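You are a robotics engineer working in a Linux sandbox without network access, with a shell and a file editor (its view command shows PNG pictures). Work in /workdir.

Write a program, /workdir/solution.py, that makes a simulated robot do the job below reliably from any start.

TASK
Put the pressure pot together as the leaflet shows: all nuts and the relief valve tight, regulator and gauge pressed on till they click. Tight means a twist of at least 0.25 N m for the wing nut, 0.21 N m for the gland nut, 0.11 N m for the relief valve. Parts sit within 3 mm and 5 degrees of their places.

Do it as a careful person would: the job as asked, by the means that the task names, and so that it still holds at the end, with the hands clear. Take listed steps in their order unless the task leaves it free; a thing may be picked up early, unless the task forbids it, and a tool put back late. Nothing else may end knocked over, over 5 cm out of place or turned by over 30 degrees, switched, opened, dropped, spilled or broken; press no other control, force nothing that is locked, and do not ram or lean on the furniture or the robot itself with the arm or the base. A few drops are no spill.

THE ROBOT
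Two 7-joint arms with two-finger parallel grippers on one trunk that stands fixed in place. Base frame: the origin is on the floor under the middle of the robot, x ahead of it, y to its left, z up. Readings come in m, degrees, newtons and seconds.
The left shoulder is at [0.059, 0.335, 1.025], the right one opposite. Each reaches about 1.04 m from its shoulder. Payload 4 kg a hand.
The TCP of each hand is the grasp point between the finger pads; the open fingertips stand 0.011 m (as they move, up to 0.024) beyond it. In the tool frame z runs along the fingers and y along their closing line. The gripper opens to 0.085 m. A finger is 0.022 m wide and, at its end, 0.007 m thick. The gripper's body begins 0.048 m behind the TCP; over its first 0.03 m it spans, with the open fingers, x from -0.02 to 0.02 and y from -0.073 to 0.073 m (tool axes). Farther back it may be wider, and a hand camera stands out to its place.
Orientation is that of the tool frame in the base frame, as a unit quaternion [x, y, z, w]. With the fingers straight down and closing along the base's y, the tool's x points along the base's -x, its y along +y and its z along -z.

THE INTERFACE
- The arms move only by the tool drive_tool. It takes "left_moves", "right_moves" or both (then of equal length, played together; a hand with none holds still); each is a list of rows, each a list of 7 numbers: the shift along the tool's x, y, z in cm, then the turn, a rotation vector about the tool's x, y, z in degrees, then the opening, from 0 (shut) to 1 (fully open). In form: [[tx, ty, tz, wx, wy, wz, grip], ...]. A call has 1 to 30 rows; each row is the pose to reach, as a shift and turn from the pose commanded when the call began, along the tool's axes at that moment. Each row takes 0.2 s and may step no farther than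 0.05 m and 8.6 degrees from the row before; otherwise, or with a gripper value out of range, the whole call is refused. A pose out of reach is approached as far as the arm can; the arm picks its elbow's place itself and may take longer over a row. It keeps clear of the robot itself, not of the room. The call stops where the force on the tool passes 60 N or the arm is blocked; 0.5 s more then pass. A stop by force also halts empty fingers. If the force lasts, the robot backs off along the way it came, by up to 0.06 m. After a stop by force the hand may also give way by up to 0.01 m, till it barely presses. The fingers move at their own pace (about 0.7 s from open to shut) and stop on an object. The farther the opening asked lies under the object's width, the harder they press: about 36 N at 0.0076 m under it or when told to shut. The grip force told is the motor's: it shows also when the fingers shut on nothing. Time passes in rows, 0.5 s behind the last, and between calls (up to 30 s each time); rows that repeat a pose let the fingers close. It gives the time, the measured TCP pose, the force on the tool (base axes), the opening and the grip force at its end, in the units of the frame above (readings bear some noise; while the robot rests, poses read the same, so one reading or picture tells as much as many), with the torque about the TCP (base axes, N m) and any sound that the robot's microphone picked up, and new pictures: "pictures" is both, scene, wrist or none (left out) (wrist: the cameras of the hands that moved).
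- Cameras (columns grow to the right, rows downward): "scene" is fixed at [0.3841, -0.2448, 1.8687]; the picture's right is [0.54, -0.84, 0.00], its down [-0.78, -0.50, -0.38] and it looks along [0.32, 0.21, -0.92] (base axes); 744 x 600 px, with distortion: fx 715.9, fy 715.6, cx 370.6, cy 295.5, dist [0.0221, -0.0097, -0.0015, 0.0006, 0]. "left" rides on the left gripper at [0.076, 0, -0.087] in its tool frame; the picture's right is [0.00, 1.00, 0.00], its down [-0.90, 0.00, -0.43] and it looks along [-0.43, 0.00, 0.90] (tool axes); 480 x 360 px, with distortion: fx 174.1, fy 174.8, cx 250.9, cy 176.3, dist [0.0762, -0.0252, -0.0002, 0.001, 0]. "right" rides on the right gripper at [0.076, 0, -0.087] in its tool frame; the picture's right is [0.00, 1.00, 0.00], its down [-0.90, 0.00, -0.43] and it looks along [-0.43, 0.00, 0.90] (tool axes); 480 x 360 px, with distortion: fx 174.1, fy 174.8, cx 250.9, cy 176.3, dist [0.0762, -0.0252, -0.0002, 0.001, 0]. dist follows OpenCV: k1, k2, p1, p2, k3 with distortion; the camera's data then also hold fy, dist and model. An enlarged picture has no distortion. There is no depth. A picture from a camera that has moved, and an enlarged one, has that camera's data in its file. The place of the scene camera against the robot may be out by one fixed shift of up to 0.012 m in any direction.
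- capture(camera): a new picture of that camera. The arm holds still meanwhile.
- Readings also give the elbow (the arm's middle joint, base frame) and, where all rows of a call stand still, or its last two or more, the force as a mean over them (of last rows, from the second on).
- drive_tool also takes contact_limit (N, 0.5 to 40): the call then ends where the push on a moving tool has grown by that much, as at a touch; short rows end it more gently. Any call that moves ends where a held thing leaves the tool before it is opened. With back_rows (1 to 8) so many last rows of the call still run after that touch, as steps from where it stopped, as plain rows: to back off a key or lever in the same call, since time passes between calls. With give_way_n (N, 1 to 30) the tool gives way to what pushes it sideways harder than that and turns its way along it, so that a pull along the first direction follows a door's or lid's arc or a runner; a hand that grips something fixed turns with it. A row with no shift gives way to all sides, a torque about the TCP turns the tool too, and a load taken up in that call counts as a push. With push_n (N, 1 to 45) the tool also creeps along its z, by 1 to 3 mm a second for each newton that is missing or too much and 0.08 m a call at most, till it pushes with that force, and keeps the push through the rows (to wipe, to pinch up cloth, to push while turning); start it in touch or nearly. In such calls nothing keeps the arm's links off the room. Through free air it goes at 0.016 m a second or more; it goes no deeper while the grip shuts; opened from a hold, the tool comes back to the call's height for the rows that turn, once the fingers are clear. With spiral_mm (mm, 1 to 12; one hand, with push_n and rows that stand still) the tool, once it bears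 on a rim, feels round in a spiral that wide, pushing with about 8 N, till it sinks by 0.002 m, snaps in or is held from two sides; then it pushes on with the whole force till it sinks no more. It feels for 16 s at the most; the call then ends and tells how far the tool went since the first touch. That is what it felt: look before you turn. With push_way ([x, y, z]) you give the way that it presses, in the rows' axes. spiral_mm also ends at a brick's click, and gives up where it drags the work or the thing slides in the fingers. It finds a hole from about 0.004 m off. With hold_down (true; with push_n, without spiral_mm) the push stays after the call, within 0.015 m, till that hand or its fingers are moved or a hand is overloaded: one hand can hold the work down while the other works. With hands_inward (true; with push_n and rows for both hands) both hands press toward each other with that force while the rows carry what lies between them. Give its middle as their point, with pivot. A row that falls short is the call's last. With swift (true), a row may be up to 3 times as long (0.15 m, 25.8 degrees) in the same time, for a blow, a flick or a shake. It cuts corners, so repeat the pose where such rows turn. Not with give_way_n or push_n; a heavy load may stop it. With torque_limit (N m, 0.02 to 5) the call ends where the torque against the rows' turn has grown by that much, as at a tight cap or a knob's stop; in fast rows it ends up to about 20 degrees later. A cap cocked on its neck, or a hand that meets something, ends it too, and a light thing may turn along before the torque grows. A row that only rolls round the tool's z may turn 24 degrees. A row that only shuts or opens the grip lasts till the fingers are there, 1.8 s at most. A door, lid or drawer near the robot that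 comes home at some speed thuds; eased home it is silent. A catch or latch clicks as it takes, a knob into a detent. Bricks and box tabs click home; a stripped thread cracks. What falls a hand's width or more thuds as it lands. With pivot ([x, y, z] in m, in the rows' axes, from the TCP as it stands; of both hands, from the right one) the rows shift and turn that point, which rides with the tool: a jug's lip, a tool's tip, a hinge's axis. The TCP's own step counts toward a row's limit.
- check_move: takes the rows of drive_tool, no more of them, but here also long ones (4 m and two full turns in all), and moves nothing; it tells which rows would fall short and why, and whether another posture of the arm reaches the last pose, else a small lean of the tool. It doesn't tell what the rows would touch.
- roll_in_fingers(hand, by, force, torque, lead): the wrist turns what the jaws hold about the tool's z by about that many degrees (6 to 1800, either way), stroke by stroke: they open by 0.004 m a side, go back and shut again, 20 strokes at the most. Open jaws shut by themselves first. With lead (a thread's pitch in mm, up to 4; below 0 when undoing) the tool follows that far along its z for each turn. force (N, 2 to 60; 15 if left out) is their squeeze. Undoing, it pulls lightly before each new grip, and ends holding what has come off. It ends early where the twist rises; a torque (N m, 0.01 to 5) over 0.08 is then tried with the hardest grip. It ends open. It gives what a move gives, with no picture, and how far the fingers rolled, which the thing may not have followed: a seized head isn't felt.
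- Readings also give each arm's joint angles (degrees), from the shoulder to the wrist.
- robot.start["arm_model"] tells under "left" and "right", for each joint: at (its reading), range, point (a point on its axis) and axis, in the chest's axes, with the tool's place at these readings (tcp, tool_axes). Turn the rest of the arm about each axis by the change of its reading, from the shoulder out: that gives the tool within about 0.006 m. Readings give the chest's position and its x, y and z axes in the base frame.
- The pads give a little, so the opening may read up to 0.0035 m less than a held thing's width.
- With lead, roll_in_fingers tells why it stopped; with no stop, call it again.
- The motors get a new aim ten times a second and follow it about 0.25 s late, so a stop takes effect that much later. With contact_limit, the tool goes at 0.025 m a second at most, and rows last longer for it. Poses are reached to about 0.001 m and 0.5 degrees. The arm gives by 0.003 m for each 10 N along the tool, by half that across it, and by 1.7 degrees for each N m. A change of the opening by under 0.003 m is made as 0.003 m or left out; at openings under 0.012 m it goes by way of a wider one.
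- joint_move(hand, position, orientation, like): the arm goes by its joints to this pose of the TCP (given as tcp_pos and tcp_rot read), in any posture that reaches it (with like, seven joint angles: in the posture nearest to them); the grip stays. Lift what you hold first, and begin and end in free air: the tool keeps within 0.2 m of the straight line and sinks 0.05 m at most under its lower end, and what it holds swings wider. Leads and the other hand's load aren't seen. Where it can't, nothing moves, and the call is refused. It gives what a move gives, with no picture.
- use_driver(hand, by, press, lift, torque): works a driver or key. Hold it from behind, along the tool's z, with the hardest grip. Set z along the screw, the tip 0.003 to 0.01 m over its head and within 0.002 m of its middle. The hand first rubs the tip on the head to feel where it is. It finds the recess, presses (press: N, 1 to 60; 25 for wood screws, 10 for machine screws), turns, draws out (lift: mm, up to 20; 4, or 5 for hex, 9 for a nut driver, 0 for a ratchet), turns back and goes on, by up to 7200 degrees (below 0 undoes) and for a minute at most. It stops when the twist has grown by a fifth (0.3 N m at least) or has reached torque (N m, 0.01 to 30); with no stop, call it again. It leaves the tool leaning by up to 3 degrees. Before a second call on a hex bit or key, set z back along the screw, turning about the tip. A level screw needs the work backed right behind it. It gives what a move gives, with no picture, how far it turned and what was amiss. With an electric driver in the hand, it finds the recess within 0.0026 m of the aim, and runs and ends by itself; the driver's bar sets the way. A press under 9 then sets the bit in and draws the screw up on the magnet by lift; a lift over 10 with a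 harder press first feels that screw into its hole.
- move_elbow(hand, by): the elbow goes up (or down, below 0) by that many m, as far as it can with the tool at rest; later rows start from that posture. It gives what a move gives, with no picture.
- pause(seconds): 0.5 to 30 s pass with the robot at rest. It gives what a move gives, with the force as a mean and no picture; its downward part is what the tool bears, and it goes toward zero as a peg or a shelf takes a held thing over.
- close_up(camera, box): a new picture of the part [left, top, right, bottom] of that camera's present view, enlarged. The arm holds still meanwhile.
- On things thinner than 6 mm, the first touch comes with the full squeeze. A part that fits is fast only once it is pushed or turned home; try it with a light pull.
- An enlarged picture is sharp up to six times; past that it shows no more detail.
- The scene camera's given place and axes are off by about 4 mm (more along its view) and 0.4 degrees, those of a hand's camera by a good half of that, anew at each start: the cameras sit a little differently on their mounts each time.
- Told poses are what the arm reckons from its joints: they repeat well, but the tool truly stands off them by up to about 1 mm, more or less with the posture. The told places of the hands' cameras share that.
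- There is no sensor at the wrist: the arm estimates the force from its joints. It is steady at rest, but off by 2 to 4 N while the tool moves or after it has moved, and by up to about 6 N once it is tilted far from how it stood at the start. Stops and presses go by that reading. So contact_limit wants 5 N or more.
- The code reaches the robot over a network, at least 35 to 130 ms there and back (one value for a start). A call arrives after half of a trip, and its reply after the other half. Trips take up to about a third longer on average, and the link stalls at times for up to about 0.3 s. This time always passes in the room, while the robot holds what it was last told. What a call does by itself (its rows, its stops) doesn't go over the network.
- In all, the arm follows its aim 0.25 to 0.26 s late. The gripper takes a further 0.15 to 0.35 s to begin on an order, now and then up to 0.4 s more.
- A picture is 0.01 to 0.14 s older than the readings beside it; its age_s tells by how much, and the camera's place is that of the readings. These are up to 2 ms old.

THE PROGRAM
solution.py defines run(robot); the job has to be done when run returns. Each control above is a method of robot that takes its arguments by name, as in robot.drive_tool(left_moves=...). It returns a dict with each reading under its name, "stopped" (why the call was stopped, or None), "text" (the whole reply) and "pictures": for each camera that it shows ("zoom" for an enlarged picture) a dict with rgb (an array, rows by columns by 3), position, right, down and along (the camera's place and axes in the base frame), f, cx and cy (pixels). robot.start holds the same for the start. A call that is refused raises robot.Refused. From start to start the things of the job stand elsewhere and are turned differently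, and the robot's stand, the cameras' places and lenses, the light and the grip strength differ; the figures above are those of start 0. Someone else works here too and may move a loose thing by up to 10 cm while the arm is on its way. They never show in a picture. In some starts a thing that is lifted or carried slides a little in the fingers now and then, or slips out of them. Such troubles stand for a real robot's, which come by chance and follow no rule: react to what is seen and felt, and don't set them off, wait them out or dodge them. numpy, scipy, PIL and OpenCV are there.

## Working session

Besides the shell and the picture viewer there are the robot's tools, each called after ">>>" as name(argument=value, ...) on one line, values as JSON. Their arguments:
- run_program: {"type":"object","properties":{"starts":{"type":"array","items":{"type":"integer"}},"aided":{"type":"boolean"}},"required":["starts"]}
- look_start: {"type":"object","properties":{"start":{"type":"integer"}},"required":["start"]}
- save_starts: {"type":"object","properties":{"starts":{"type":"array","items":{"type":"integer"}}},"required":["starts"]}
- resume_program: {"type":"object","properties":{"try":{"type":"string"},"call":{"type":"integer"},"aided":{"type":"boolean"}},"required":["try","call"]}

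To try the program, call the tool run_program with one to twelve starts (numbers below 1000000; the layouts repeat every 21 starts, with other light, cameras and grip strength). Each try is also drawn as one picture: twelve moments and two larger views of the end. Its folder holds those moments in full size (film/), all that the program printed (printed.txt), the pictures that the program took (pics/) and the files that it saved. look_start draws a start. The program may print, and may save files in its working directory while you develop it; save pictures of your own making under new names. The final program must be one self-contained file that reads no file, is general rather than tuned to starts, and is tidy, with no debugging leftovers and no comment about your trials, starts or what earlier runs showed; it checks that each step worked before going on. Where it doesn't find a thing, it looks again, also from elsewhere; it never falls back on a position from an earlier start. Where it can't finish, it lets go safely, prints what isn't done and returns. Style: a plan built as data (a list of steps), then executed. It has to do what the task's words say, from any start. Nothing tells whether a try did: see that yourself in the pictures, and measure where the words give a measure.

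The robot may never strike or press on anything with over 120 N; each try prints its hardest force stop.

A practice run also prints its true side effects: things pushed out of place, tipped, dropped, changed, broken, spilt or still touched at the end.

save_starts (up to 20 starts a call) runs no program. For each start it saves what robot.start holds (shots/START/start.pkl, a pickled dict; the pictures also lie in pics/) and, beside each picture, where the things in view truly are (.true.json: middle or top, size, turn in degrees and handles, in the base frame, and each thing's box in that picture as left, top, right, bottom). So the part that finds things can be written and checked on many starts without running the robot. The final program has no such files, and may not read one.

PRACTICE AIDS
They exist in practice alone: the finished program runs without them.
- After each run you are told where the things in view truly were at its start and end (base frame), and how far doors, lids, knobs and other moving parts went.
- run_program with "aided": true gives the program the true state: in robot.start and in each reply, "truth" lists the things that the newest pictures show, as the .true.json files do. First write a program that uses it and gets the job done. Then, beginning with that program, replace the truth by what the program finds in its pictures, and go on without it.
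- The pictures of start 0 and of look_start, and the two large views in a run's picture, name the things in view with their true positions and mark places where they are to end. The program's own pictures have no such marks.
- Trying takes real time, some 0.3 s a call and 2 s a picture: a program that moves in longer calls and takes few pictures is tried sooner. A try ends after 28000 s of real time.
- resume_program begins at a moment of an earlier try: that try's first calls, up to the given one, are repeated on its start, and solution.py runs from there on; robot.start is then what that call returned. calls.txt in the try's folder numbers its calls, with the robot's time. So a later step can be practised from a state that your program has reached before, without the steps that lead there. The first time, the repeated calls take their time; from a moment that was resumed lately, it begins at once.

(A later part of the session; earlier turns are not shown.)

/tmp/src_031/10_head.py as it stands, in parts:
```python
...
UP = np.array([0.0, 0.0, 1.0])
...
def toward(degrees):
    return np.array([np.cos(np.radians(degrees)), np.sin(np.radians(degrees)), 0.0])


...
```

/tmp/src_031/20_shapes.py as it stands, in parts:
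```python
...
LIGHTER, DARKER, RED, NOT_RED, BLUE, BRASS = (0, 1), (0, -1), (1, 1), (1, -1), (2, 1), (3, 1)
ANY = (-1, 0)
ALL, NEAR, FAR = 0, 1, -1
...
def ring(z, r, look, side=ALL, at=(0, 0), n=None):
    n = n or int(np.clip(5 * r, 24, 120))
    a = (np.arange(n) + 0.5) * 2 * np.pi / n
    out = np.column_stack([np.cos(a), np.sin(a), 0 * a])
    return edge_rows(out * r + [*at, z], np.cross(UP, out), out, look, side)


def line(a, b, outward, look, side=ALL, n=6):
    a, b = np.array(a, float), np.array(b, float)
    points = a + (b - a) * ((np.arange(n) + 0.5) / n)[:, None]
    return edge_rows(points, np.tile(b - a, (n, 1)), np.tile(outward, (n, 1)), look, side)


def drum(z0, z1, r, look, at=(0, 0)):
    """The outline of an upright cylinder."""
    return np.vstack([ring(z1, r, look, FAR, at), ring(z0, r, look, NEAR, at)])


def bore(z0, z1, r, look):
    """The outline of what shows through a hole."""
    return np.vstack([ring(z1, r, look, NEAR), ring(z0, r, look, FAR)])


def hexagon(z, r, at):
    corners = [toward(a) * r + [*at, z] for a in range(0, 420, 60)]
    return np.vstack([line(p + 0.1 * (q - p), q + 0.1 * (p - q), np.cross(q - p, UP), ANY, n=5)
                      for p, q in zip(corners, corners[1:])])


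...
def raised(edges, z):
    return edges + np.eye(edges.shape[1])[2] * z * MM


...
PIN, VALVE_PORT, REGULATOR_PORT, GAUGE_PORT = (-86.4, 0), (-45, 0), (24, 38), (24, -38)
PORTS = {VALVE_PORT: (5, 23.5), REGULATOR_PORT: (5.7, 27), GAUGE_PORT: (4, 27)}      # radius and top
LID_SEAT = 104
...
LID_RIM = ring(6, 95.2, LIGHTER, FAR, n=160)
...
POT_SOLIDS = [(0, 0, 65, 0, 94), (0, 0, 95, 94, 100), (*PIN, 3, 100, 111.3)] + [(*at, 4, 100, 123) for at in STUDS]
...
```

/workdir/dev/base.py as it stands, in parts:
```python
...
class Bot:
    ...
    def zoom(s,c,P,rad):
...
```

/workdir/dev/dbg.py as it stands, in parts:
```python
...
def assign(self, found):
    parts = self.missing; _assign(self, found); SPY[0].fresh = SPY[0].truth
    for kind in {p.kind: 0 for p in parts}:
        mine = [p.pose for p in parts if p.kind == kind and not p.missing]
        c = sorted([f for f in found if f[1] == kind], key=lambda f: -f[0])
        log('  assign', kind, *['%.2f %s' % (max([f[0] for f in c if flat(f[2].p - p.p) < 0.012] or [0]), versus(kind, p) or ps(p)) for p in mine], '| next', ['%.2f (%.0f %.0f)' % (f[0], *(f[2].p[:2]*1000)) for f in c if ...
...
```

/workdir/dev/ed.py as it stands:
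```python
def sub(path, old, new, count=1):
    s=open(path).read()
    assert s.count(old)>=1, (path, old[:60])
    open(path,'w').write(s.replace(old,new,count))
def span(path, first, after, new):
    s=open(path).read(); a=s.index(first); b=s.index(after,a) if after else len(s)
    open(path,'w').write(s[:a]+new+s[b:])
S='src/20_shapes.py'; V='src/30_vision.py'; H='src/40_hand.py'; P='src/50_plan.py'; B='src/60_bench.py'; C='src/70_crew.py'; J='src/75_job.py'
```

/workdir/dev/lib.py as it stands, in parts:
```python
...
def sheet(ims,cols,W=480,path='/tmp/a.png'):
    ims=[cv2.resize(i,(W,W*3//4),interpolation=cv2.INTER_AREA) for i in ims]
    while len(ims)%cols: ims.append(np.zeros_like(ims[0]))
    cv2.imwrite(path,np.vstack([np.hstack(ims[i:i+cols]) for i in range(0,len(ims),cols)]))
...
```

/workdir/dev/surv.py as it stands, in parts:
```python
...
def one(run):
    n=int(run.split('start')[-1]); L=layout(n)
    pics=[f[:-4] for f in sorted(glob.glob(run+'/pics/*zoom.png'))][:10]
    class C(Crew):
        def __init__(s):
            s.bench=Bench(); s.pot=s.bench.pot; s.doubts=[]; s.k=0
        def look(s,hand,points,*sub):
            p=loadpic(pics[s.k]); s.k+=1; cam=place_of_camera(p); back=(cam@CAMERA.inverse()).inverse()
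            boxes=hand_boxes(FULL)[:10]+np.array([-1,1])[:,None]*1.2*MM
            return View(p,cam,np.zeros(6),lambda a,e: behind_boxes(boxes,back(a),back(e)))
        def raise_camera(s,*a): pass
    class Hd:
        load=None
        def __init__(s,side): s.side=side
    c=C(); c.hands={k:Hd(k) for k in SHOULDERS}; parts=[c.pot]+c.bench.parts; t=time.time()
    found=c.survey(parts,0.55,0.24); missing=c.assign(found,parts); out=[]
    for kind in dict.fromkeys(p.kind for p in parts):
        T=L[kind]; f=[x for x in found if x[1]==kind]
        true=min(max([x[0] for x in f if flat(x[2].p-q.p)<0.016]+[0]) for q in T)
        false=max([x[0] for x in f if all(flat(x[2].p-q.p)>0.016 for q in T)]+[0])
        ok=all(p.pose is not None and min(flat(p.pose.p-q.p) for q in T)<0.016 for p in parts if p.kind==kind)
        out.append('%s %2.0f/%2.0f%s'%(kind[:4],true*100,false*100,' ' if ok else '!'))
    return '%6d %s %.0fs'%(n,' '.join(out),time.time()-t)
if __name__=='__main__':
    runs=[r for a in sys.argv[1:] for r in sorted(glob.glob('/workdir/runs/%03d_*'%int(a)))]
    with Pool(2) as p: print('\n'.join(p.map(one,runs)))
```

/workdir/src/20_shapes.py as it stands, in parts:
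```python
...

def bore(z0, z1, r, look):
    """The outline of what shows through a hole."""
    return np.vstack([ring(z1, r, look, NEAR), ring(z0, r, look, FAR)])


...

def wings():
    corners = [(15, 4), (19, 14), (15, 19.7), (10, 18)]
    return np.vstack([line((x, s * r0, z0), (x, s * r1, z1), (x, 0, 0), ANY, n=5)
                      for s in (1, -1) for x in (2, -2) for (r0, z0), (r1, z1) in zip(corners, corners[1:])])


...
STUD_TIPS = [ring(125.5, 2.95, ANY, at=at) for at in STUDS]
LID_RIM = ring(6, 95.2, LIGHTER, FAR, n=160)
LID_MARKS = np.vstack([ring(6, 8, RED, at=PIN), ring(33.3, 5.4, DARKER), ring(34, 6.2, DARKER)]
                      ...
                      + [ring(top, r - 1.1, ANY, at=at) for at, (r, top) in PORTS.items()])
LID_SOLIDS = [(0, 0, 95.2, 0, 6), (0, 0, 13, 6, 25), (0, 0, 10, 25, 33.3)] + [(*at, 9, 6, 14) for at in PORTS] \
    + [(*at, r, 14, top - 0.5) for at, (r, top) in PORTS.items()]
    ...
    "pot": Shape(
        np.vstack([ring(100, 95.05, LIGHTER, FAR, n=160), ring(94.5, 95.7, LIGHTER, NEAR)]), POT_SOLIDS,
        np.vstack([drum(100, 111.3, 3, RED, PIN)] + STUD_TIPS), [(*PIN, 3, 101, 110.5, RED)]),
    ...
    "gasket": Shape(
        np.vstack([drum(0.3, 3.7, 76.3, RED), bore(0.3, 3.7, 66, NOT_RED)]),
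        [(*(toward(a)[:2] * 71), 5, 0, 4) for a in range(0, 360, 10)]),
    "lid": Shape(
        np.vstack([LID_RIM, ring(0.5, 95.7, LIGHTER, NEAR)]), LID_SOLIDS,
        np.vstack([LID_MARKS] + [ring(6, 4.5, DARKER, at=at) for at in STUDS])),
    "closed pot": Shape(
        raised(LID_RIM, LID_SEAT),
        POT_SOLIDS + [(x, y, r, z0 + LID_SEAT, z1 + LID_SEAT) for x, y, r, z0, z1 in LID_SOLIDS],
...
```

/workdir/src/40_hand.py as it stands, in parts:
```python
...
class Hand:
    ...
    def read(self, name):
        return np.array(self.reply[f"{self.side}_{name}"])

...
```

```bash
cd /workdir; cat > /tmp/e.py <<'E'
exec(open('dev/ed.py').read())
sub(S,"np.vstack([drum(0.3, 3.7, 76.3, RED), bore(0.3, 3.7, 66, NOT_RED)])","np.vstack([drum(0.3, 3.7, 76.3, RED), ring(3.7, 66, NOT_RED, NEAR)])")
span(S,"def bore(","def wings",'''def hexagon(z, r, look, side, at):
    corners = [toward(a) * r + [*at, z] for a in range(0, 420, 60)]
    return np.vstack([line(p + 0.1 * (q - p), q + 0.1 * (p - q), np.cross(q - p, UP), look, side, n=5)
                      for p, q in zip(corners, corners[1:])])


''')
span(S,"LID_RIM =","LID_SOLIDS",'''FLANGE = ring(94.5, 95.7, LIGHTER, NEAR)
LID_MARKS = np.vstack([ring(6, 7.7, RED, at=PIN), ring(33.3, 5.3, DARKER), ring(34, 6.2, DARKER)]
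                      + [hexagon(z, r, BRASS, side, at) for at in PORTS for z, r, side in ((14, 10.2, FAR), (6.2, 10, NEAR))]
                      + [ring(top, r - 1.1, ANY, at=at) for at, (r, top) in PORTS.items()])
''')
sub(S,"FAR, n=160), ring(94.5, 95.7, LIGHTER, NEAR)]), POT_SOLIDS","FAR, n=160), FLANGE]), POT_SOLIDS")
sub(S,"np.vstack([LID_RIM, ring(0.5, 95.7, LIGHTER, NEAR)])","np.vstack([ring(6, 95.2, LIGHTER, FAR, n=160), ring(0.5, 95.7, LIGHTER, NEAR)])")
sub(S,"        raised(LID_RIM, LID_SEAT),","        np.vstack([ring(LID_SEAT + 6, 95.2, LIGHTER, n=160), FLANGE]),")
sub('dev/surv.py',"missing=c.assign(found,parts)","c.assign(found)")
sub('dev/surv.py',"    runs=[r for a in sys.argv[1:] for r in sorted(glob.glob('/workdir/runs/%03d_*'%int(a)))]","    runs=[r for a in sys.argv[1:] for r in sorted(glob.glob('/workdir/runs/%s*'%a))]")
E
python3 /tmp/e.py; time python3 dev/surv.py 028 031 032; python3 - <<'E'
exec(open('/workdir/dev/lib.py').read())
p=sorted(glob.glob('/workdir/runs/032_start129/pics/*zoom.png'))[5]; q=sorted(glob.glob('/workdir/runs/032_start124/pics/*zoom.png'))[2]
sheet([cv2.imread(p),cv2.imread(q)],2,720)
E
```

```text
   100 pot 77/ 0  line 78/42  gask 93/ 0  lid 82/ 0  wash 76/60  wing 90/82  tube 63/34  glan 87/ 0  valv 49/22  gaug 75/ 0  regu 82/15  21s
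   101 pot 79/ 0  line 75/44  gask 92/ 0  lid 82/17  wash 76/50  wing 94/73  tube 54/31  glan 86/ 0  valv 55/25  gaug 83/ 0  regu 88/16  24s
   102 pot 84/ 0  line 75/44  gask 92/ 0  lid 78/ 8  wash 77/57  wing 93/71  tube 51/31  glan 77/ 0  valv 59/20  gaug 76/ 0  regu 77/13  21s
   103 pot 74/ 0  line 79/45  gask 92/ 0  lid 91/11  wash 73/71  wing 91/75  tube 59/30  glan 81/ 0  valv 70/19  gaug 79/ 0  regu 76/29  23s
   104 pot 78/ 0  line 78/38  gask 93/ 0  lid 85/ 6  wash 76/67  wing 89/75  tube 56/34  glan 78/ 0  valv 55/21  gaug 64/ 0  regu 74/13  23s
   105 pot 60/ 0  line 53/35  gask 88/ 0  lid 82/ 7  wash 75/67  wing 81/79  tube 64/28  glan 80/ 0  valv 51/21  gaug 70/ 0  regu 89/14  22s
   106 pot 82/ 0  line 71/43  gask 91/ 0  lid 93/ 7  wash 78/60  wing 93/74  tube 61/32  glan 81/ 0  valv 81/21  gaug 89/18  regu 90/18  23s
   107 pot 70/ 0  line 77/45  gask 91/ 0  lid 87/ 0  wash 78/58  wing 89/73  tube 55/32  glan 86/17  valv 50/38  gaug 88/24  regu 92/28  23s
   108 pot 69/ 0  line 39/39! gask 89/ 0  lid 91/ 0  wash 75/69  wing 95/76  tube 61/31  glan 83/ 0  valv 72/21  gaug 88/17  regu 75/14  23s
   109 pot 79/ 0  line 58/43  gask 89/ 0  lid 88/ 7  wash 75/65  wing 89/87  tube 62/29  glan 83/ 0  valv 69/25  gaug 79/30  regu 75/13  24s
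   110 pot 85/ 0  line 77/44  gask 92/ 0  lid 82/ 9  wash 78/55  wing 88/76  tube 51/29  glan 79/ 0  valv 73/28  gaug 53/ 0  regu 83/13  25s
   111 pot 73/ 0  line 70/44  gask 91/ 0  lid 86/ 7  wash 76/62  wing 92/82  tube 63/40  glan 84/ 0  valv 65/21  gaug 78/ 0  regu 78/28  25s
   114 pot 72/ 0  line 57/44  gask 88/ 0  lid 88/ 6  wash 74/59  wing 87/78  tube 62/28  glan 87/ 0  valv 59/18  gaug 82/ 0  regu 91/15  26s
   115 pot 81/ 0  line 74/42  gask 92/14  lid 88/ 0  wash 75/60  wing 92/80  tube 61/29  glan 65/ 0  valv 82/21  gaug 82/ 0  regu 83/13  24s
   116 pot 82/ 0  line 86/47  gask 92/ 0  lid 84/18  wash 77/60  wing 90/82  tube 61/30  glan 85/22  valv 73/31  gaug 73/26  regu 90/11  25s
   117 pot 78/ 0  line 58/37  gask 90/ 0  lid 86/11  wash 79/49  wing 81/79  tube 63/36  glan 87/ 0  valv 73/21  gaug 92/ 0  regu 92/16  25s
   118 pot 67/ 0  line 76/41  gask 92/ 0  lid 89/ 8  wash 76/62  wing 94/82  tube 67/36  glan 82/ 0  valv 81/19  gaug 86/14  regu 82/18  23s
   119 pot 74/ 0  line 82/42  gask 93/ 0  lid 83/ 0  wash 75/64  wing 88/75  tube 57/36  glan 81/ 0  valv 50/22  gaug 66/ 0  regu 77/13  21s
   120 pot 82/ 0  line 78/41  gask 91/ 0  lid 89/ 7  wash 77/62  wing 91/77  tube 61/36  glan 84/ 0  valv 53/22  gaug 90/ 0  regu 92/13  21s
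   121 pot 81/ 0  line 71/40  gask 93/ 0  lid 91/ 8  wash 75/62  wing 90/77  tube 63/33  glan 85/ 0  valv 61/23  gaug 87/30  regu 84/28  18s
   122 pot 59/ 0  line 79/44  gask 92/ 0  lid 83/15  wash 73/63  wing 93/76  tube 59/37  glan 87/ 0  valv 48/22  gaug 70/ 0  regu 85/15  22s
   123 pot 85/ 0  line 73/43  gask 92/ 0  lid 83/ 8  wash 78/54  wing 93/81  tube 58/33  glan 81/ 0  valv 63/17  gaug 83/ 0  regu 82/13  21s
   124 pot 73/ 0  line 55/39  gask 88/ 0  lid 87/12  wash 78/63  wing 81/81  tube 58/28  glan 80/ 0  valv 56/16  gaug 61/14  regu 71/12  22s
   125 pot 65/13  line 78/41  gask 91/ 0  lid 88/ 7  wash 75/63  wing 90/86  tube 61/37  glan 85/ 0  valv 65/19  gaug 66/ 0  regu 76/13  22s
   126 pot 74/ 0  line 81/44  gask 93/17  lid 81/ 9  wash 81/52  wing 83/79  tube 61/31  glan 83/ 0  valv 51/23  gaug 75/ 0  regu 88/15  21s
   127 pot 78/ 0  line 72/45  gask 92/ 0  lid 88/ 7  wash 79/56  wing 85/75  tube 60/34  glan 79/ 0  valv 69/20  gaug 68/19  regu 87/16  24s
   128 pot 58/ 0  line 39/36  gask 83/ 0  lid 87/10  wash 78/55  wing 75/77! tube 57/32! glan 85/13  valv 81/35  gaug 92/21  regu 91/24  20s
   129 pot 68/ 0  line 36/40! gask 88/ 0  lid 87/ 0  wash 72/67  wing 87/83  tube 64/29  glan 83/ 0  valv 63/24  gaug 86/17  regu 77/13  19s
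   130 pot 80/ 0  line 53/41  gask 90/ 0  lid 90/ 8  wash 76/66  wing 88/84  tube 64/28  glan 83/ 0  valv 72/23  gaug 90/28  regu 75/12  24s
   131 pot 80/ 0  line 74/45  gask 91/ 0  lid 85/ 8  wash 80/54  wing 86/73  tube 54/30  glan 78/ 0  valv 65/29  gaug 57/ 0  regu 81/17  22s
real	5m54.570s
user	10m13.852s
sys	0m52.627s
```

View /tmp/a.png

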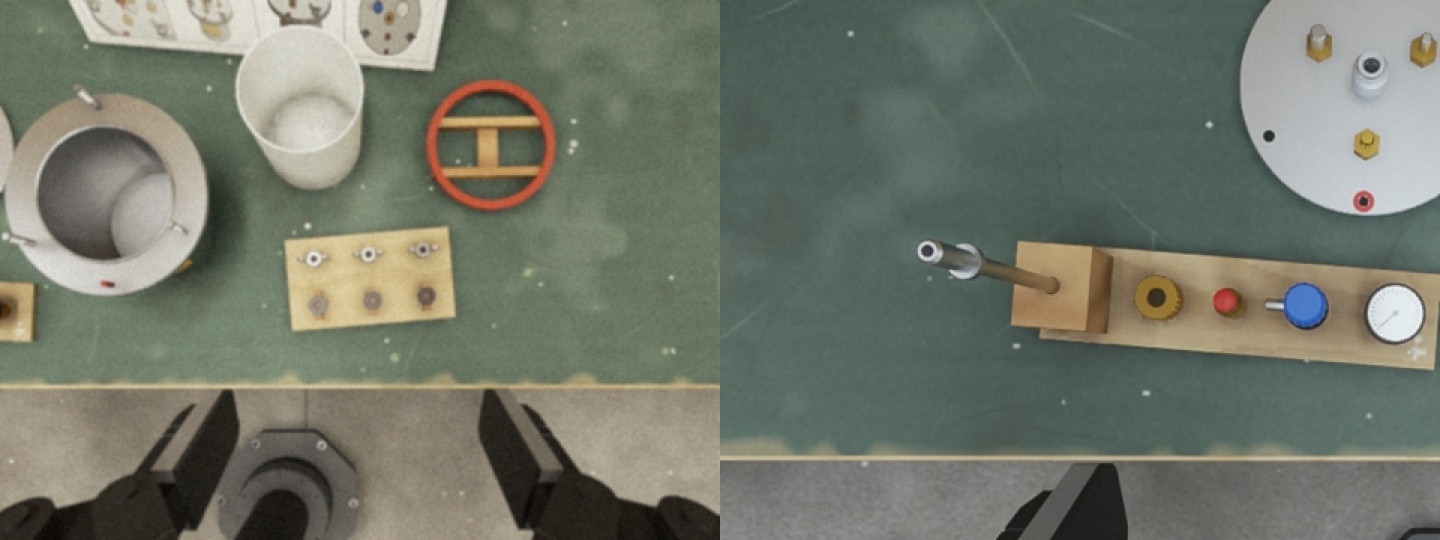

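```bash
cd /workdir && wc -l src/* && cat src/10_head* src/20_shapes* src/30_vision*
```

```text
   94 src/10_head.py
  138 src/20_shapes.py
  226 src/30_vision.py
  239 src/40_hand.py
   69 src/50_plan.py
  232 src/60_bench.py
  225 src/70_crew.py
  418 src/75_job.py
   13 src/80_run.py
 1654 total
"""Puts the pressure pot together as its leaflet shows."""
import re
from contextlib import suppress
from dataclasses import dataclass, field
from functools import lru_cache
from itertools import product

import cv2
import numpy as np
from scipy.ndimage import gaussian_filter1d, map_coordinates
from scipy.spatial.transform import Rotation

MM = 0.001
UP = np.array([0.0, 0.0, 1.0])
BALL = np.vstack([np.eye(3), -np.eye(3)])
BENCH = 0.74


# ---------------------------------------------------------------- poses

def unit(v):
    v = np.asarray(v, float)
    return v / np.maximum(np.linalg.norm(v, axis=-1, keepdims=True), 1e-12)


def turn(axis, degrees):
    return Rotation.from_rotvec(np.asarray(axis, float) * degrees, degrees=True).as_matrix()


def heading(v):
    return float(np.degrees(np.arctan2(v[1], v[0])))


def toward(degrees):
    return np.array([np.cos(np.radians(degrees)), np.sin(np.radians(degrees)), 0.0])


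def wrap(degrees, period=360.0):
    return (degrees + period / 2) % period - period / 2


def flat(v):
    """The length of a vector as seen from above."""
    return float(np.hypot(v[0], v[1]))


def degrees_between(a, b):
    return float(np.degrees(np.arccos(np.clip(np.dot(a, b), -1, 1))))


class Pose:
    """A frame: its origin p and its axes R (columns)."""

    def __init__(self, p=(0, 0, 0), R=None):
        self.p = np.array(p, float)
        self.R = np.eye(3) if R is None else np.array(R, float)

    @staticmethod
    def upright(p, yaw=0.0):
        return Pose(p, turn(UP, yaw))

    def __matmul__(self, other):
        return Pose(self(other.p), self.R @ other.R)

    def __call__(self, points):
        return np.asarray(points, float) @ self.R.T + self.p

    def inverse(self):
        return Pose(-self.R.T @ self.p, self.R.T)

    def shifted(self, by):
        return Pose(self.p + by, self.R)

    def at_height(self, z):
        return Pose([*self.p[:2], z], self.R)

    def turned(self, R):
        return Pose(self.p, R @ self.R)

    def swung(self, R, about):
        return Pose(R @ (self.p - about) + about, R @ self.R)

    def spun(self, degrees):
        """Turned about its own z."""
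        return Pose(self.p, self.R @ turn(UP, degrees))

    @property
    def yaw(self):
        return heading(self.R[:, 0])

    @property
    def tilt(self):
        return degrees_between(self.R[:, 2], UP)

# ---------------------------------------------------------------- what the parts look like
# Sizes are in mm, from the middle of a part's underside. An edge has a look: the cue (a colour
# measure) that steps across it, and whether that is higher or lower inside. It may show only on
# the side of the part that is near the camera, or only on the far one.

LIGHTER, DARKER, RED, NOT_RED, BLUE, BRASS = (0, 1), (0, -1), (1, 1), (1, -1), (2, 1), (3, 1)
ANY = (-1, 0)
ALL, NEAR, FAR = 0, 1, -1


def edge_rows(points, along, outward, look, side):
    return np.column_stack([points * MM, unit(along), unit(outward), np.tile([*look, side], (len(points), 1))])


def ring(z, r, look, side=ALL, at=(0, 0), n=None):
    n = n or int(np.clip(5 * r, 24, 120))
    a = (np.arange(n) + 0.5) * 2 * np.pi / n
    out = np.column_stack([np.cos(a), np.sin(a), 0 * a])
    return edge_rows(out * r + [*at, z], np.cross(UP, out), out, look, side)


def line(a, b, outward, look, side=ALL, n=6):
    a, b = np.array(a, float), np.array(b, float)
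    points = a + (b - a) * ((np.arange(n) + 0.5) / n)[:, None]
    return edge_rows(points, np.tile(b - a, (n, 1)), np.tile(outward, (n, 1)), look, side)


def drum(z0, z1, r, look, at=(0, 0)):
    """The outline of an upright cylinder."""
    return np.vstack([ring(z1, r, look, FAR, at), ring(z0, r, look, NEAR, at)])


def hexagon(z, r, look, side, at):
    corners = [toward(a) * r + [*at, z] for a in range(0, 420, 60)]
    return np.vstack([line(p + 0.1 * (q - p), q + 0.1 * (p - q), np.cross(q - p, UP), look, side, n=5)
                      for p, q in zip(corners, corners[1:])])


def wings():
    corners = [(15, 4), (19, 14), (15, 19.7), (10, 18)]
    return np.vstack([line((x, s * r0, z0), (x, s * r1, z1), (x, 0, 0), ANY, n=5)
                      for s in (1, -1) for x in (2, -2) for (r0, z0), (r1, z1) in zip(corners, corners[1:])])


def raised(edges, z):
    return edges + np.eye(edges.shape[1])[2] * z * MM


@dataclass
class Shape:
    body: np.ndarray                     # edges that look the same however the part is turned
    solids: list                         # upright cylinders (x, y, r, z0, z1)
    marks: np.ndarray = None             # edges that tell how it is turned
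    flanks: list = field(default_factory=list)   # (x, y, r, z0, z1, look): sides of cylinders
    period: float = 360.0
    sketch: np.ndarray = None            # edges to search by, where the body's are too fine for that

    def __post_init__(self):
        self.solids = np.array(self.solids, float).reshape(-1, 5) * MM
        self.radius = float(max(np.hypot(x, y) + r for x, y, r, _, _ in self.solids))
        self.height = float(self.solids[:, 4].max())

    @property
    def plain(self):
        """The same part as it looks from afar."""
        return Shape(self.body if self.sketch is None else self.sketch, self.solids / MM)

    def near(self, at, radius):
        """The same part with only the marks round one spot."""
        return Shape(self.marks[np.hypot(*(self.marks[:, :2] / MM - at[:2]).T) < radius], self.solids / MM)


STUDS = [tuple(toward(a)[:2] * 83) for a in (0, 120, -120)]
PIN, VALVE_PORT, REGULATOR_PORT, GAUGE_PORT = (-86.4, 0), (-45, 0), (24, 38), (24, -38)
PORTS = {VALVE_PORT: (5, 23.5), REGULATOR_PORT: (5.7, 27), GAUGE_PORT: (4, 27)}      # radius and top
LID_SEAT = 104
NEEDLE, ACROSS_NEEDLE = toward(135), toward(225)
STUD_TIPS = [ring(125.5, 2.95, ANY, at=at) for at in STUDS]
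FLANGE = ring(94.5, 95.7, LIGHTER, NEAR)
LID_MARKS = np.vstack([ring(6, 7.7, RED, at=PIN), ring(33.3, 5.3, DARKER), ring(34, 6.2, DARKER)]
                      + [hexagon(z, r, BRASS, side, at) for at in PORTS for z, r, side in ((14, 10.2, FAR), (6.2, 10, NEAR))]
                      + [ring(top, r - 1.1, ANY, at=at) for at, (r, top) in PORTS.items()])
LID_SOLIDS = [(0, 0, 95.2, 0, 6), (0, 0, 13, 6, 25), (0, 0, 10, 25, 33.3)] + [(*at, 9, 6, 14) for at in PORTS] \
    + [(*at, r, 14, top - 0.5) for at, (r, top) in PORTS.items()]
POT_SOLIDS = [(0, 0, 65, 0, 94), (0, 0, 95, 94, 100), (*PIN, 3, 100, 111.3)] + [(*at, 4, 100, 123) for at in STUDS]

SHAPES = {
    "pot": Shape(
        np.vstack([ring(100, 95.05, LIGHTER, FAR, n=160), FLANGE]), POT_SOLIDS,
        np.vstack([drum(100, 111.3, 3, RED, PIN)] + STUD_TIPS), [(*PIN, 3, 101, 110.5, RED)]),
    "liner": Shape(
        np.vstack([ring(95, 61.1, LIGHTER, FAR), ring(95, 59.2, DARKER), ring(95, 61.1, ANY, NEAR)]),
        [(0, 0, 60.5, 0, 95)], sketch=ring(95, 61.1, LIGHTER)),
    "gasket": Shape(
        np.vstack([drum(0.3, 3.7, 76.3, RED), ring(3.7, 66, NOT_RED, NEAR)]),
        [(*(toward(a)[:2] * 71), 5, 0, 4) for a in range(0, 360, 10)]),
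    "lid": Shape(
        np.vstack([ring(6, 95.2, LIGHTER, FAR, n=160), ring(0.5, 95.7, LIGHTER, NEAR)]), LID_SOLIDS,
        np.vstack([LID_MARKS] + [ring(6, 4.5, DARKER, at=at) for at in STUDS])),
    "closed pot": Shape(
        np.vstack([ring(LID_SEAT + 6, 95.2, LIGHTER, n=160), FLANGE]),
        POT_SOLIDS + [(x, y, r, z0 + LID_SEAT, z1 + LID_SEAT) for x, y, r, z0, z1 in LID_SOLIDS],
        np.vstack([raised(LID_MARKS, LID_SEAT)] + STUD_TIPS)),
    "washer": Shape(
        np.vstack([drum(0.3, 3.4, 10.93, DARKER), ring(4, 10.4, LIGHTER), ring(4, 4.95, DARKER),
                   ring(3.4, 4.38, LIGHTER, NEAR)]), [(0, 0, 11, 0, 4)],
        sketch=np.vstack([drum(0.3, 3.4, 10.93, ANY), ring(3.4, 4.38, ANY)])),
    "wing nut": Shape(
        np.vstack([ring(10.3, 4.31, DARKER, n=48), ring(11, 7.9, ANY)]),
        [(0, 0, 8.5, 0, 10.4)] + [(0, y, 2.2, 4, 19) for y in (-17, -14, -11, 11, 14, 17)],
        wings(), period=180.0),
    "tube": Shape(
        np.vstack([ring(152, 2.93, DARKER, n=36), ring(152, 4.5, LIGHTER, n=36), ring(150.1, 5.96, ANY, FAR),
                   ring(126.2, 8.8, ANY), ring(121.8, 8.6, ANY, NEAR), ring(0.3, 5, ANY, NEAR)]),
        [(0, 0, 5, 0, 122), (0, 0, 8.8, 122, 126), (0, 0, 6, 126, 150.5), (0, 0, 4.5, 150.5, 152)],
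        flanks=[(0, 0, 6, 130, 149, ANY), (0, 0, 5, 3, 115, ANY)]),
    "gland nut": Shape(
        np.vstack([ring(15.3, 7.15, DARKER, n=48), ring(15.3, 14.93, ANY),
                   ring(15.1, 15.3, BRASS, FAR), ring(0.6, 15.5, BRASS, NEAR)]), [(0, 0, 15.5, 0, 15.3)]),
    "valve": Shape(
        np.vstack([ring(33.9, 7.54, RED, FAR), ring(26.6, 6.7, RED, NEAR), ring(22, 9.92, BRASS, FAR),
                   ring(0.7, 10, BRASS, NEAR)]),
        [(0, 0, 10, 0, 22), (0, 0, 7.5, 27, 34), (0, 0, 6, 22, 36)],
        flanks=[(0, 0, 10, 2, 21, BRASS), (0, 0, 7.5, 28, 33, RED)]),
    "regulator": Shape(
        np.vstack([ring(58, 11, LIGHTER), ring(55.6, 13.2, BLUE, FAR), ring(40.5, 13.9, BLUE, NEAR),
                   ring(18.8, 14.87, DARKER, NEAR)]),
        [(0, 0, 11, 0, 18), (0, 0, 15, 18, 39), (0, 0, 13.3, 39, 56), (0, 0, 11, 56, 58), (0, 23, 4, 24, 32)],
        np.vstack([line((x, 18, 28), (x, 27, 28), (x, 0, 0), ANY, n=10) for x in (4.4, -4.4)]
                  + [line((-3, 28, 29), (3, 28, 29), (0, 1, 0), ANY, n=4)]),
        [(0, 0, 14, 42, 54, BLUE), (0, 0, 15, 20, 37, DARKER)]),
    "gauge": Shape(
        np.vstack([ring(37.3, 17.97, LIGHTER), drum(20, 36, 20.4, DARKER)]),
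        [(0, 0, 11, 0, 19), (0, 0, 20.5, 19, 36)],
        np.vstack([line(NEEDLE * 3 + side * 0.45 + UP * 37.3, NEEDLE * 13 + side * 0.45 + UP * 37.3, side, DARKER, n=14)
                   for side in (ACROSS_NEEDLE, -ACROSS_NEEDLE)])),
}


# ---------------------------------------------------------------- finding parts in pictures

def place_of_camera(picture):
    u, _, vt = np.linalg.svd(np.array([picture[k] for k in ("right", "down", "along")]))
    return Pose(picture["position"], (u @ vt).T)


class View:
    """A picture from a camera at the place `told`, which `mount` corrects (shift, turn; own axes).
    `hidden(points, eye)` tells which points something covers."""

    def __init__(self, picture, told, mount, hidden):
        self.told = told
        self.remount(mount)
        self.f = np.array([picture["f"], picture.get("fy", picture["f"])])
        self.centre = np.array([picture["cx"], picture["cy"]])
        self.dist = picture.get("dist")
        self.hidden = hidden
        self.rgb = picture["rgb"]
        r, g, b = np.moveaxis(self.rgb.astype(np.float32), 2, 0)
        self.cues = [np.log(r + g + b + 40) / 2, (r - g) / (r + g + 30), (b - r) / (b + r + 30), (g - b) / (g + b + 30)]
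        self.size = np.array(r.shape[::-1])

    def pictures_of(self, cue):
        return [self.cues[0], self.cues[1], self.cues[3]] if cue == ANY[0] else [self.cues[int(cue)]]

    def remount(self, mount):
        self.mount = mount
        self.camera = self.told @ Pose(mount[:3], Rotation.from_rotvec(mount[3:]).as_matrix())
        self.eye = self.camera.p

    def project(self, points):
        q = (points - self.eye) @ self.camera.R
        xy = q[..., :2] / np.maximum(q[..., 2:], 1e-3)
        if self.dist is not None:
            k1, k2, p1, p2, _ = self.dist
            x, y = xy[..., 0], xy[..., 1]
            rr = np.minimum(x * x + y * y, 3.5)
            radial = 1 + k1 * rr + k2 * rr * rr
            xy = np.stack([x * radial + 2 * p1 * x * y + p2 * (rr + 2 * x * x),
                           y * radial + p1 * (rr + 2 * y * y) + 2 * p2 * x * y], -1)
        return xy * self.f + self.centre

    def shows(self, points, margin=3):
        uv = self.project(points)
        return np.all((uv > margin) & (uv < self.size - 1 - margin), -1)

    def pixel(self, point):
        """The width of a pixel at that point."""
        return float((point - self.eye) @ self.camera.R[:, 2] / self.f[0])


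def behind(solids, points, eye, slack):
    """Which points are covered by upright cylinders, grown by `slack`."""
    x, y, r, z0, z1 = solids.T[:, :, None]
    ray = eye - points
    rise = np.where(np.abs(ray[:, 2]) < 1e-9, 1e-9, ray[:, 2])
    a, b = (z0 - slack - points[:, 2]) / rise, (z1 + slack - points[:, 2]) / rise
    first, last = np.maximum(np.minimum(a, b), 0), np.minimum(np.maximum(a, b), 1)
    dx, dy = points[:, 0] - x, points[:, 1] - y
    t = np.clip(-(dx * ray[:, 0] + dy * ray[:, 1]) / (ray[:, 0] ** 2 + ray[:, 1] ** 2 + 1e-12), first, last)
    return np.any((first < last) & (np.hypot(dx + t * ray[:, 0], dy + t * ray[:, 1]) < r + slack), 0)


def facing(edges, solids, eye):
    """Those edges that a part shows to an eye, both in the part's own frame."""
    toward_eye = np.sum(unit(eye - edges[:, :3]) * edges[:, 6:9], 1)
    edges = edges[(edges[:, 11] == ALL) | (edges[:, 11] * toward_eye > 0)]
    return edges[~behind(solids, edges[:, :3], eye, -0.7 * MM)]


def all_edges(shape, eye):
    rows = [shape.body] + ([] if shape.marks is None else [shape.marks])
    for x, y, r, z0, z1, look in shape.flanks:
        sight = (eye / MM - [x, y, 0]) * [1, 1, 0]
        for s in (1, -1) if flat(sight) > 2 * r else ():
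            out = toward(heading(sight) + s * np.degrees(np.arccos(r / flat(sight))))
            rows.append(line(out * r + [x, y, z0], out * r + [x, y, z1], out, look, n=int(4 + (z1 - z0) / 3)))
    return np.vstack(rows)


def seen_edges(view, shape, pose):
    """The edges of a part at that pose that lie in the picture and aren't covered."""
    eye = pose.inverse()(view.eye)
    edges = facing(all_edges(shape, eye), shape.solids, eye)
    points = pose(edges[:, :3])
    return edges[view.shows(points) & ~view.hidden(points, view.eye)]


def steps_across(view, edges, pose, reach):
    """How sharply each edge's cue steps, up to `reach` pixels to both sides of where it should lie.
    Gives the pixels, their normals, the offsets tried and the steps (edges by offsets)."""
    uv = view.project(pose(edges[:, :3]))
    along = unit(view.project(pose(edges[:, :3] + 1e-4 * edges[:, 3:6])) - uv)
    normal = along[:, ::-1] * [1, -1]
    normal *= np.sign(np.sum(normal * (view.project(pose(edges[:, :3] + 1e-4 * edges[:, 6:9])) - uv), 1))[:, None]
    offsets = np.arange(-np.ceil(reach) - 3, np.ceil(reach) + 3.1, 0.5)
    at = uv[:, None, None] + offsets[:, None, None] * normal[:, None, None] \
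        + np.array([-1.5, 0, 1.5])[:, None] * along[:, None, None]
    step = np.zeros((len(edges), len(offsets)))
    for cue in np.unique(edges[:, 9]):
        own = edges[:, 9] == cue
        profiles = [map_coordinates(picture, [at[own, ..., 1], at[own, ..., 0]], order=1, mode="nearest").mean(2)
                    for picture in view.pictures_of(cue)]
        steps = -2 * gaussian_filter1d(np.array(profiles), 1.5, axis=2, order=1)
        step[own] = np.linalg.norm(steps, axis=0) if cue == ANY[0] else steps[0] * edges[own, 10:11]
    return uv, normal, offsets[5:-5], step[:, 5:-5]


FAINT = 0.012        # the step per pixel of a cue below which an edge hardly counts


def scan(view, shape, middle, radius, count=1):
    """The likeliest places of an upright part within `radius` of `middle`, as (score, position)."""
    step = max(view.pixel(middle + UP * shape.height), radius / 150, shape.radius / 60)
    edges = facing(shape.plain.body, shape.solids, view.eye - middle)
    n, rim = int(np.ceil(radius / step)), int(shape.radius / step) + 3
    span = np.arange(-n - rim, n + rim + 1) * step
    ground = np.stack([*np.meshgrid(span, span), np.zeros((len(span),) * 2)], -1) + middle
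    blur = max(0.6, 0.5 * step / view.pixel(middle))
    total, shown = np.zeros((2, 2 * n + 1, 2 * n + 1), np.float32)
    for z, cue in {(e[2], e[9]) for e in edges}:
        level = ground + UP * z
        uv = view.project(level).astype(np.float32)
        coarse = level[::4, ::4]
        covered = view.hidden(coarse.reshape(-1, 3), view.eye).reshape(coarse.shape[:2])
        valid = view.shows(level) & ~np.kron(covered, np.ones((4, 4), bool))[:len(span), :len(span)]
        plans = [cv2.remap(cv2.GaussianBlur(picture, (0, 0), blur), uv[..., 0], uv[..., 1], cv2.INTER_LINEAR,
                           borderMode=cv2.BORDER_REPLICATE) for picture in view.pictures_of(cue)]
        gx, gy = (np.array([cv2.Sobel(plan, -1, *way) / -8 for plan in plans]) for way in ((1, 0), (0, 1)))
        weight = valid / (np.sum(gx * gx + gy * gy, 0) + FAINT ** 2)
        if cue == ANY[0]:
            a, b = np.sum(gx * gx - gy * gy, 0) * weight, np.sum(2 * gx * gy, 0) * weight
        else:
            a, b = gx[0] * np.sqrt(weight), gy[0] * np.sqrt(weight)
        for x, y, _, _, _, _, nx, ny, _, _, sign, _ in edges[(edges[:, 2] == z) & (edges[:, 9] == cue)].tolist():
            col, row = round(x / step) + rim, round(y / step) + rim
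            window = np.s_[row:row + 2 * n + 1, col:col + 2 * n + 1]
            if sign:
                match = a[window] * nx + b[window] * ny
                total += match * np.abs(match) * sign
            else:
                total += a[window] * (nx * nx - ny * ny) + b[window] * (2 * nx * ny)
            shown += valid[window]
    score = total / np.maximum(shown, 0.45 * max(len(edges), 1))
    found = []
    for _ in range(count):
        row, col = np.unravel_index(np.argmax(score), score.shape)
        found.append((float(score[row, col]), ground[row + rim, col + rim].copy()))
        cv2.circle(score, (int(col), int(row)), int(shape.radius / step), -1, -1)
    return found


def likeliest(view, shape, poses, slack=1.5):
    """The one of these poses that the picture bears out best. Edges that it hides count as open."""
    def support(pose):
        edges, share = seen_edges(view, shape, pose), 0.0
        if len(edges):
            _, _, offsets, step = steps_across(view, edges, pose, slack)
            step = np.maximum((step * np.exp(-0.25 * (offsets / slack) ** 2)).max(1), 0)
            share = np.sum(step / (step + 3 * FAINT) - 0.25)
        return share
    return max(poses, key=support)


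def find_yaw(view, shape, pose, within=180.0):
    """That pose, turned about the part's axis as the picture has it."""
    if shape.marks is None:
        return pose
    step = np.clip(np.degrees(1.5 * view.pixel(pose.p) / np.hypot(*shape.marks[:, :2].T).max()), 1, 3)
    angles = np.arange(0, min(within, shape.period / 2) + step / 2, step)
    stout = shape.solids / MM + np.outer(np.hypot(*shape.solids[:, :2].T) == 0, (0, 0, 2, 0, 0))
    return likeliest(view, Shape(shape.marks, stout), [pose.spun(s * a) for a in angles for s in (1, -1)])


@dataclass
class Sighting:
    pose: Pose
    quality: float       # the share of the expected edges that lie where they should


def edge_misses(view, edges, pose, reach, axes):
    """For each edge: how far (pixels) the picture has it off; how that changes as the part moves
    along and about `axes` and the camera on its mount; how clear it is; and a pixel's width."""
    points = pose(edges[:, :3])
    pixel = view.pixel(points.mean(0))
    pixels = max(2.0, reach / pixel)
    uv, normal, offsets, step = steps_across(view, edges, pose, pixels)
    crest = (step[:, 1:-1] >= step[:, :-2]) & (step[:, 1:-1] > step[:, 2:])
    i = 1 + np.argmax(step[:, 1:-1] * crest * np.exp(-0.5 * (offsets[1:-1] / pixels) ** 2), 1)
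    k = np.arange(len(i))
    a, b, c = step[k, i - 1], step[k, i], step[k, i + 1]
    miss = offsets[i] + 0.25 * np.clip((a - c) / np.minimum(a - 2 * b + c, -1e-9), -1, 1)
    b = np.maximum(b, 0) * crest[k, i - 1]
    pull = np.stack([np.sum((view.project(points + 1e-6 * e) - uv) * normal, 1) / 1e-6 for e in np.eye(3)], 1)
    slopes = np.hstack([pull @ axes, np.cross(points - pose.p, pull) @ axes,
                        -pull @ view.camera.R, -np.cross(points - view.eye, pull) @ view.camera.R])
    return miss, slopes, b * b / (b * b + FAINT ** 2), np.full(len(b), pixel)


def fit(views, shape, pose, play, axes=np.eye(3), reach=3 * MM, mount_play=None):
    """Refines a pose on the part's edges. `play` tells how far it may be off along and about
    `axes` (m and radians; 0 holds it). With `mount_play` it refines the views' mount as well."""
    play = np.r_[play, mount_play or np.zeros(6)]
    x, now, mount0 = np.zeros(12), pose, views[0].mount
    for share in (1, 0.7, 0.45, 0.3, 0.15, 0.1):
        seen = [(view, seen_edges(view, shape, now)) for view in views]
        count = sum(len(edges) for _, edges in seen)
        if count < 15:
            return Sighting(pose, 0.0)
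        miss, slopes, clear, pixel = map(np.concatenate, zip(*(
            edge_misses(view, edges, now, share * reach, axes) for view, edges in seen if len(edges))))
        spread = np.maximum(0.7, max(0.15 * MM, 0.3 * share * reach) / pixel)
        slopes, left = slopes * play, miss
        for _ in range(4):
            weight = 0.16 * clear / (spread ** 2 + left ** 2)
            stiffness = slopes.T @ (slopes * weight[:, None]) + np.eye(12)
            dx = np.linalg.solve(stiffness, slopes.T @ (weight * miss) - x)
            left = miss - slopes @ dx
        x = x + dx
        shift, swing, mount = np.split(x * play, (3, 6))
        now = Pose(pose.p + axes @ shift, Rotation.from_rotvec(axes @ swing).as_matrix() @ pose.R)
        for view in views if mount_play else []:
            view.remount(mount0 + mount)
    return Sighting(now, float(np.sum(clear * np.exp(-0.125 * (left / np.minimum(spread, 1.2)) ** 2)) / max(count, 30)))
```

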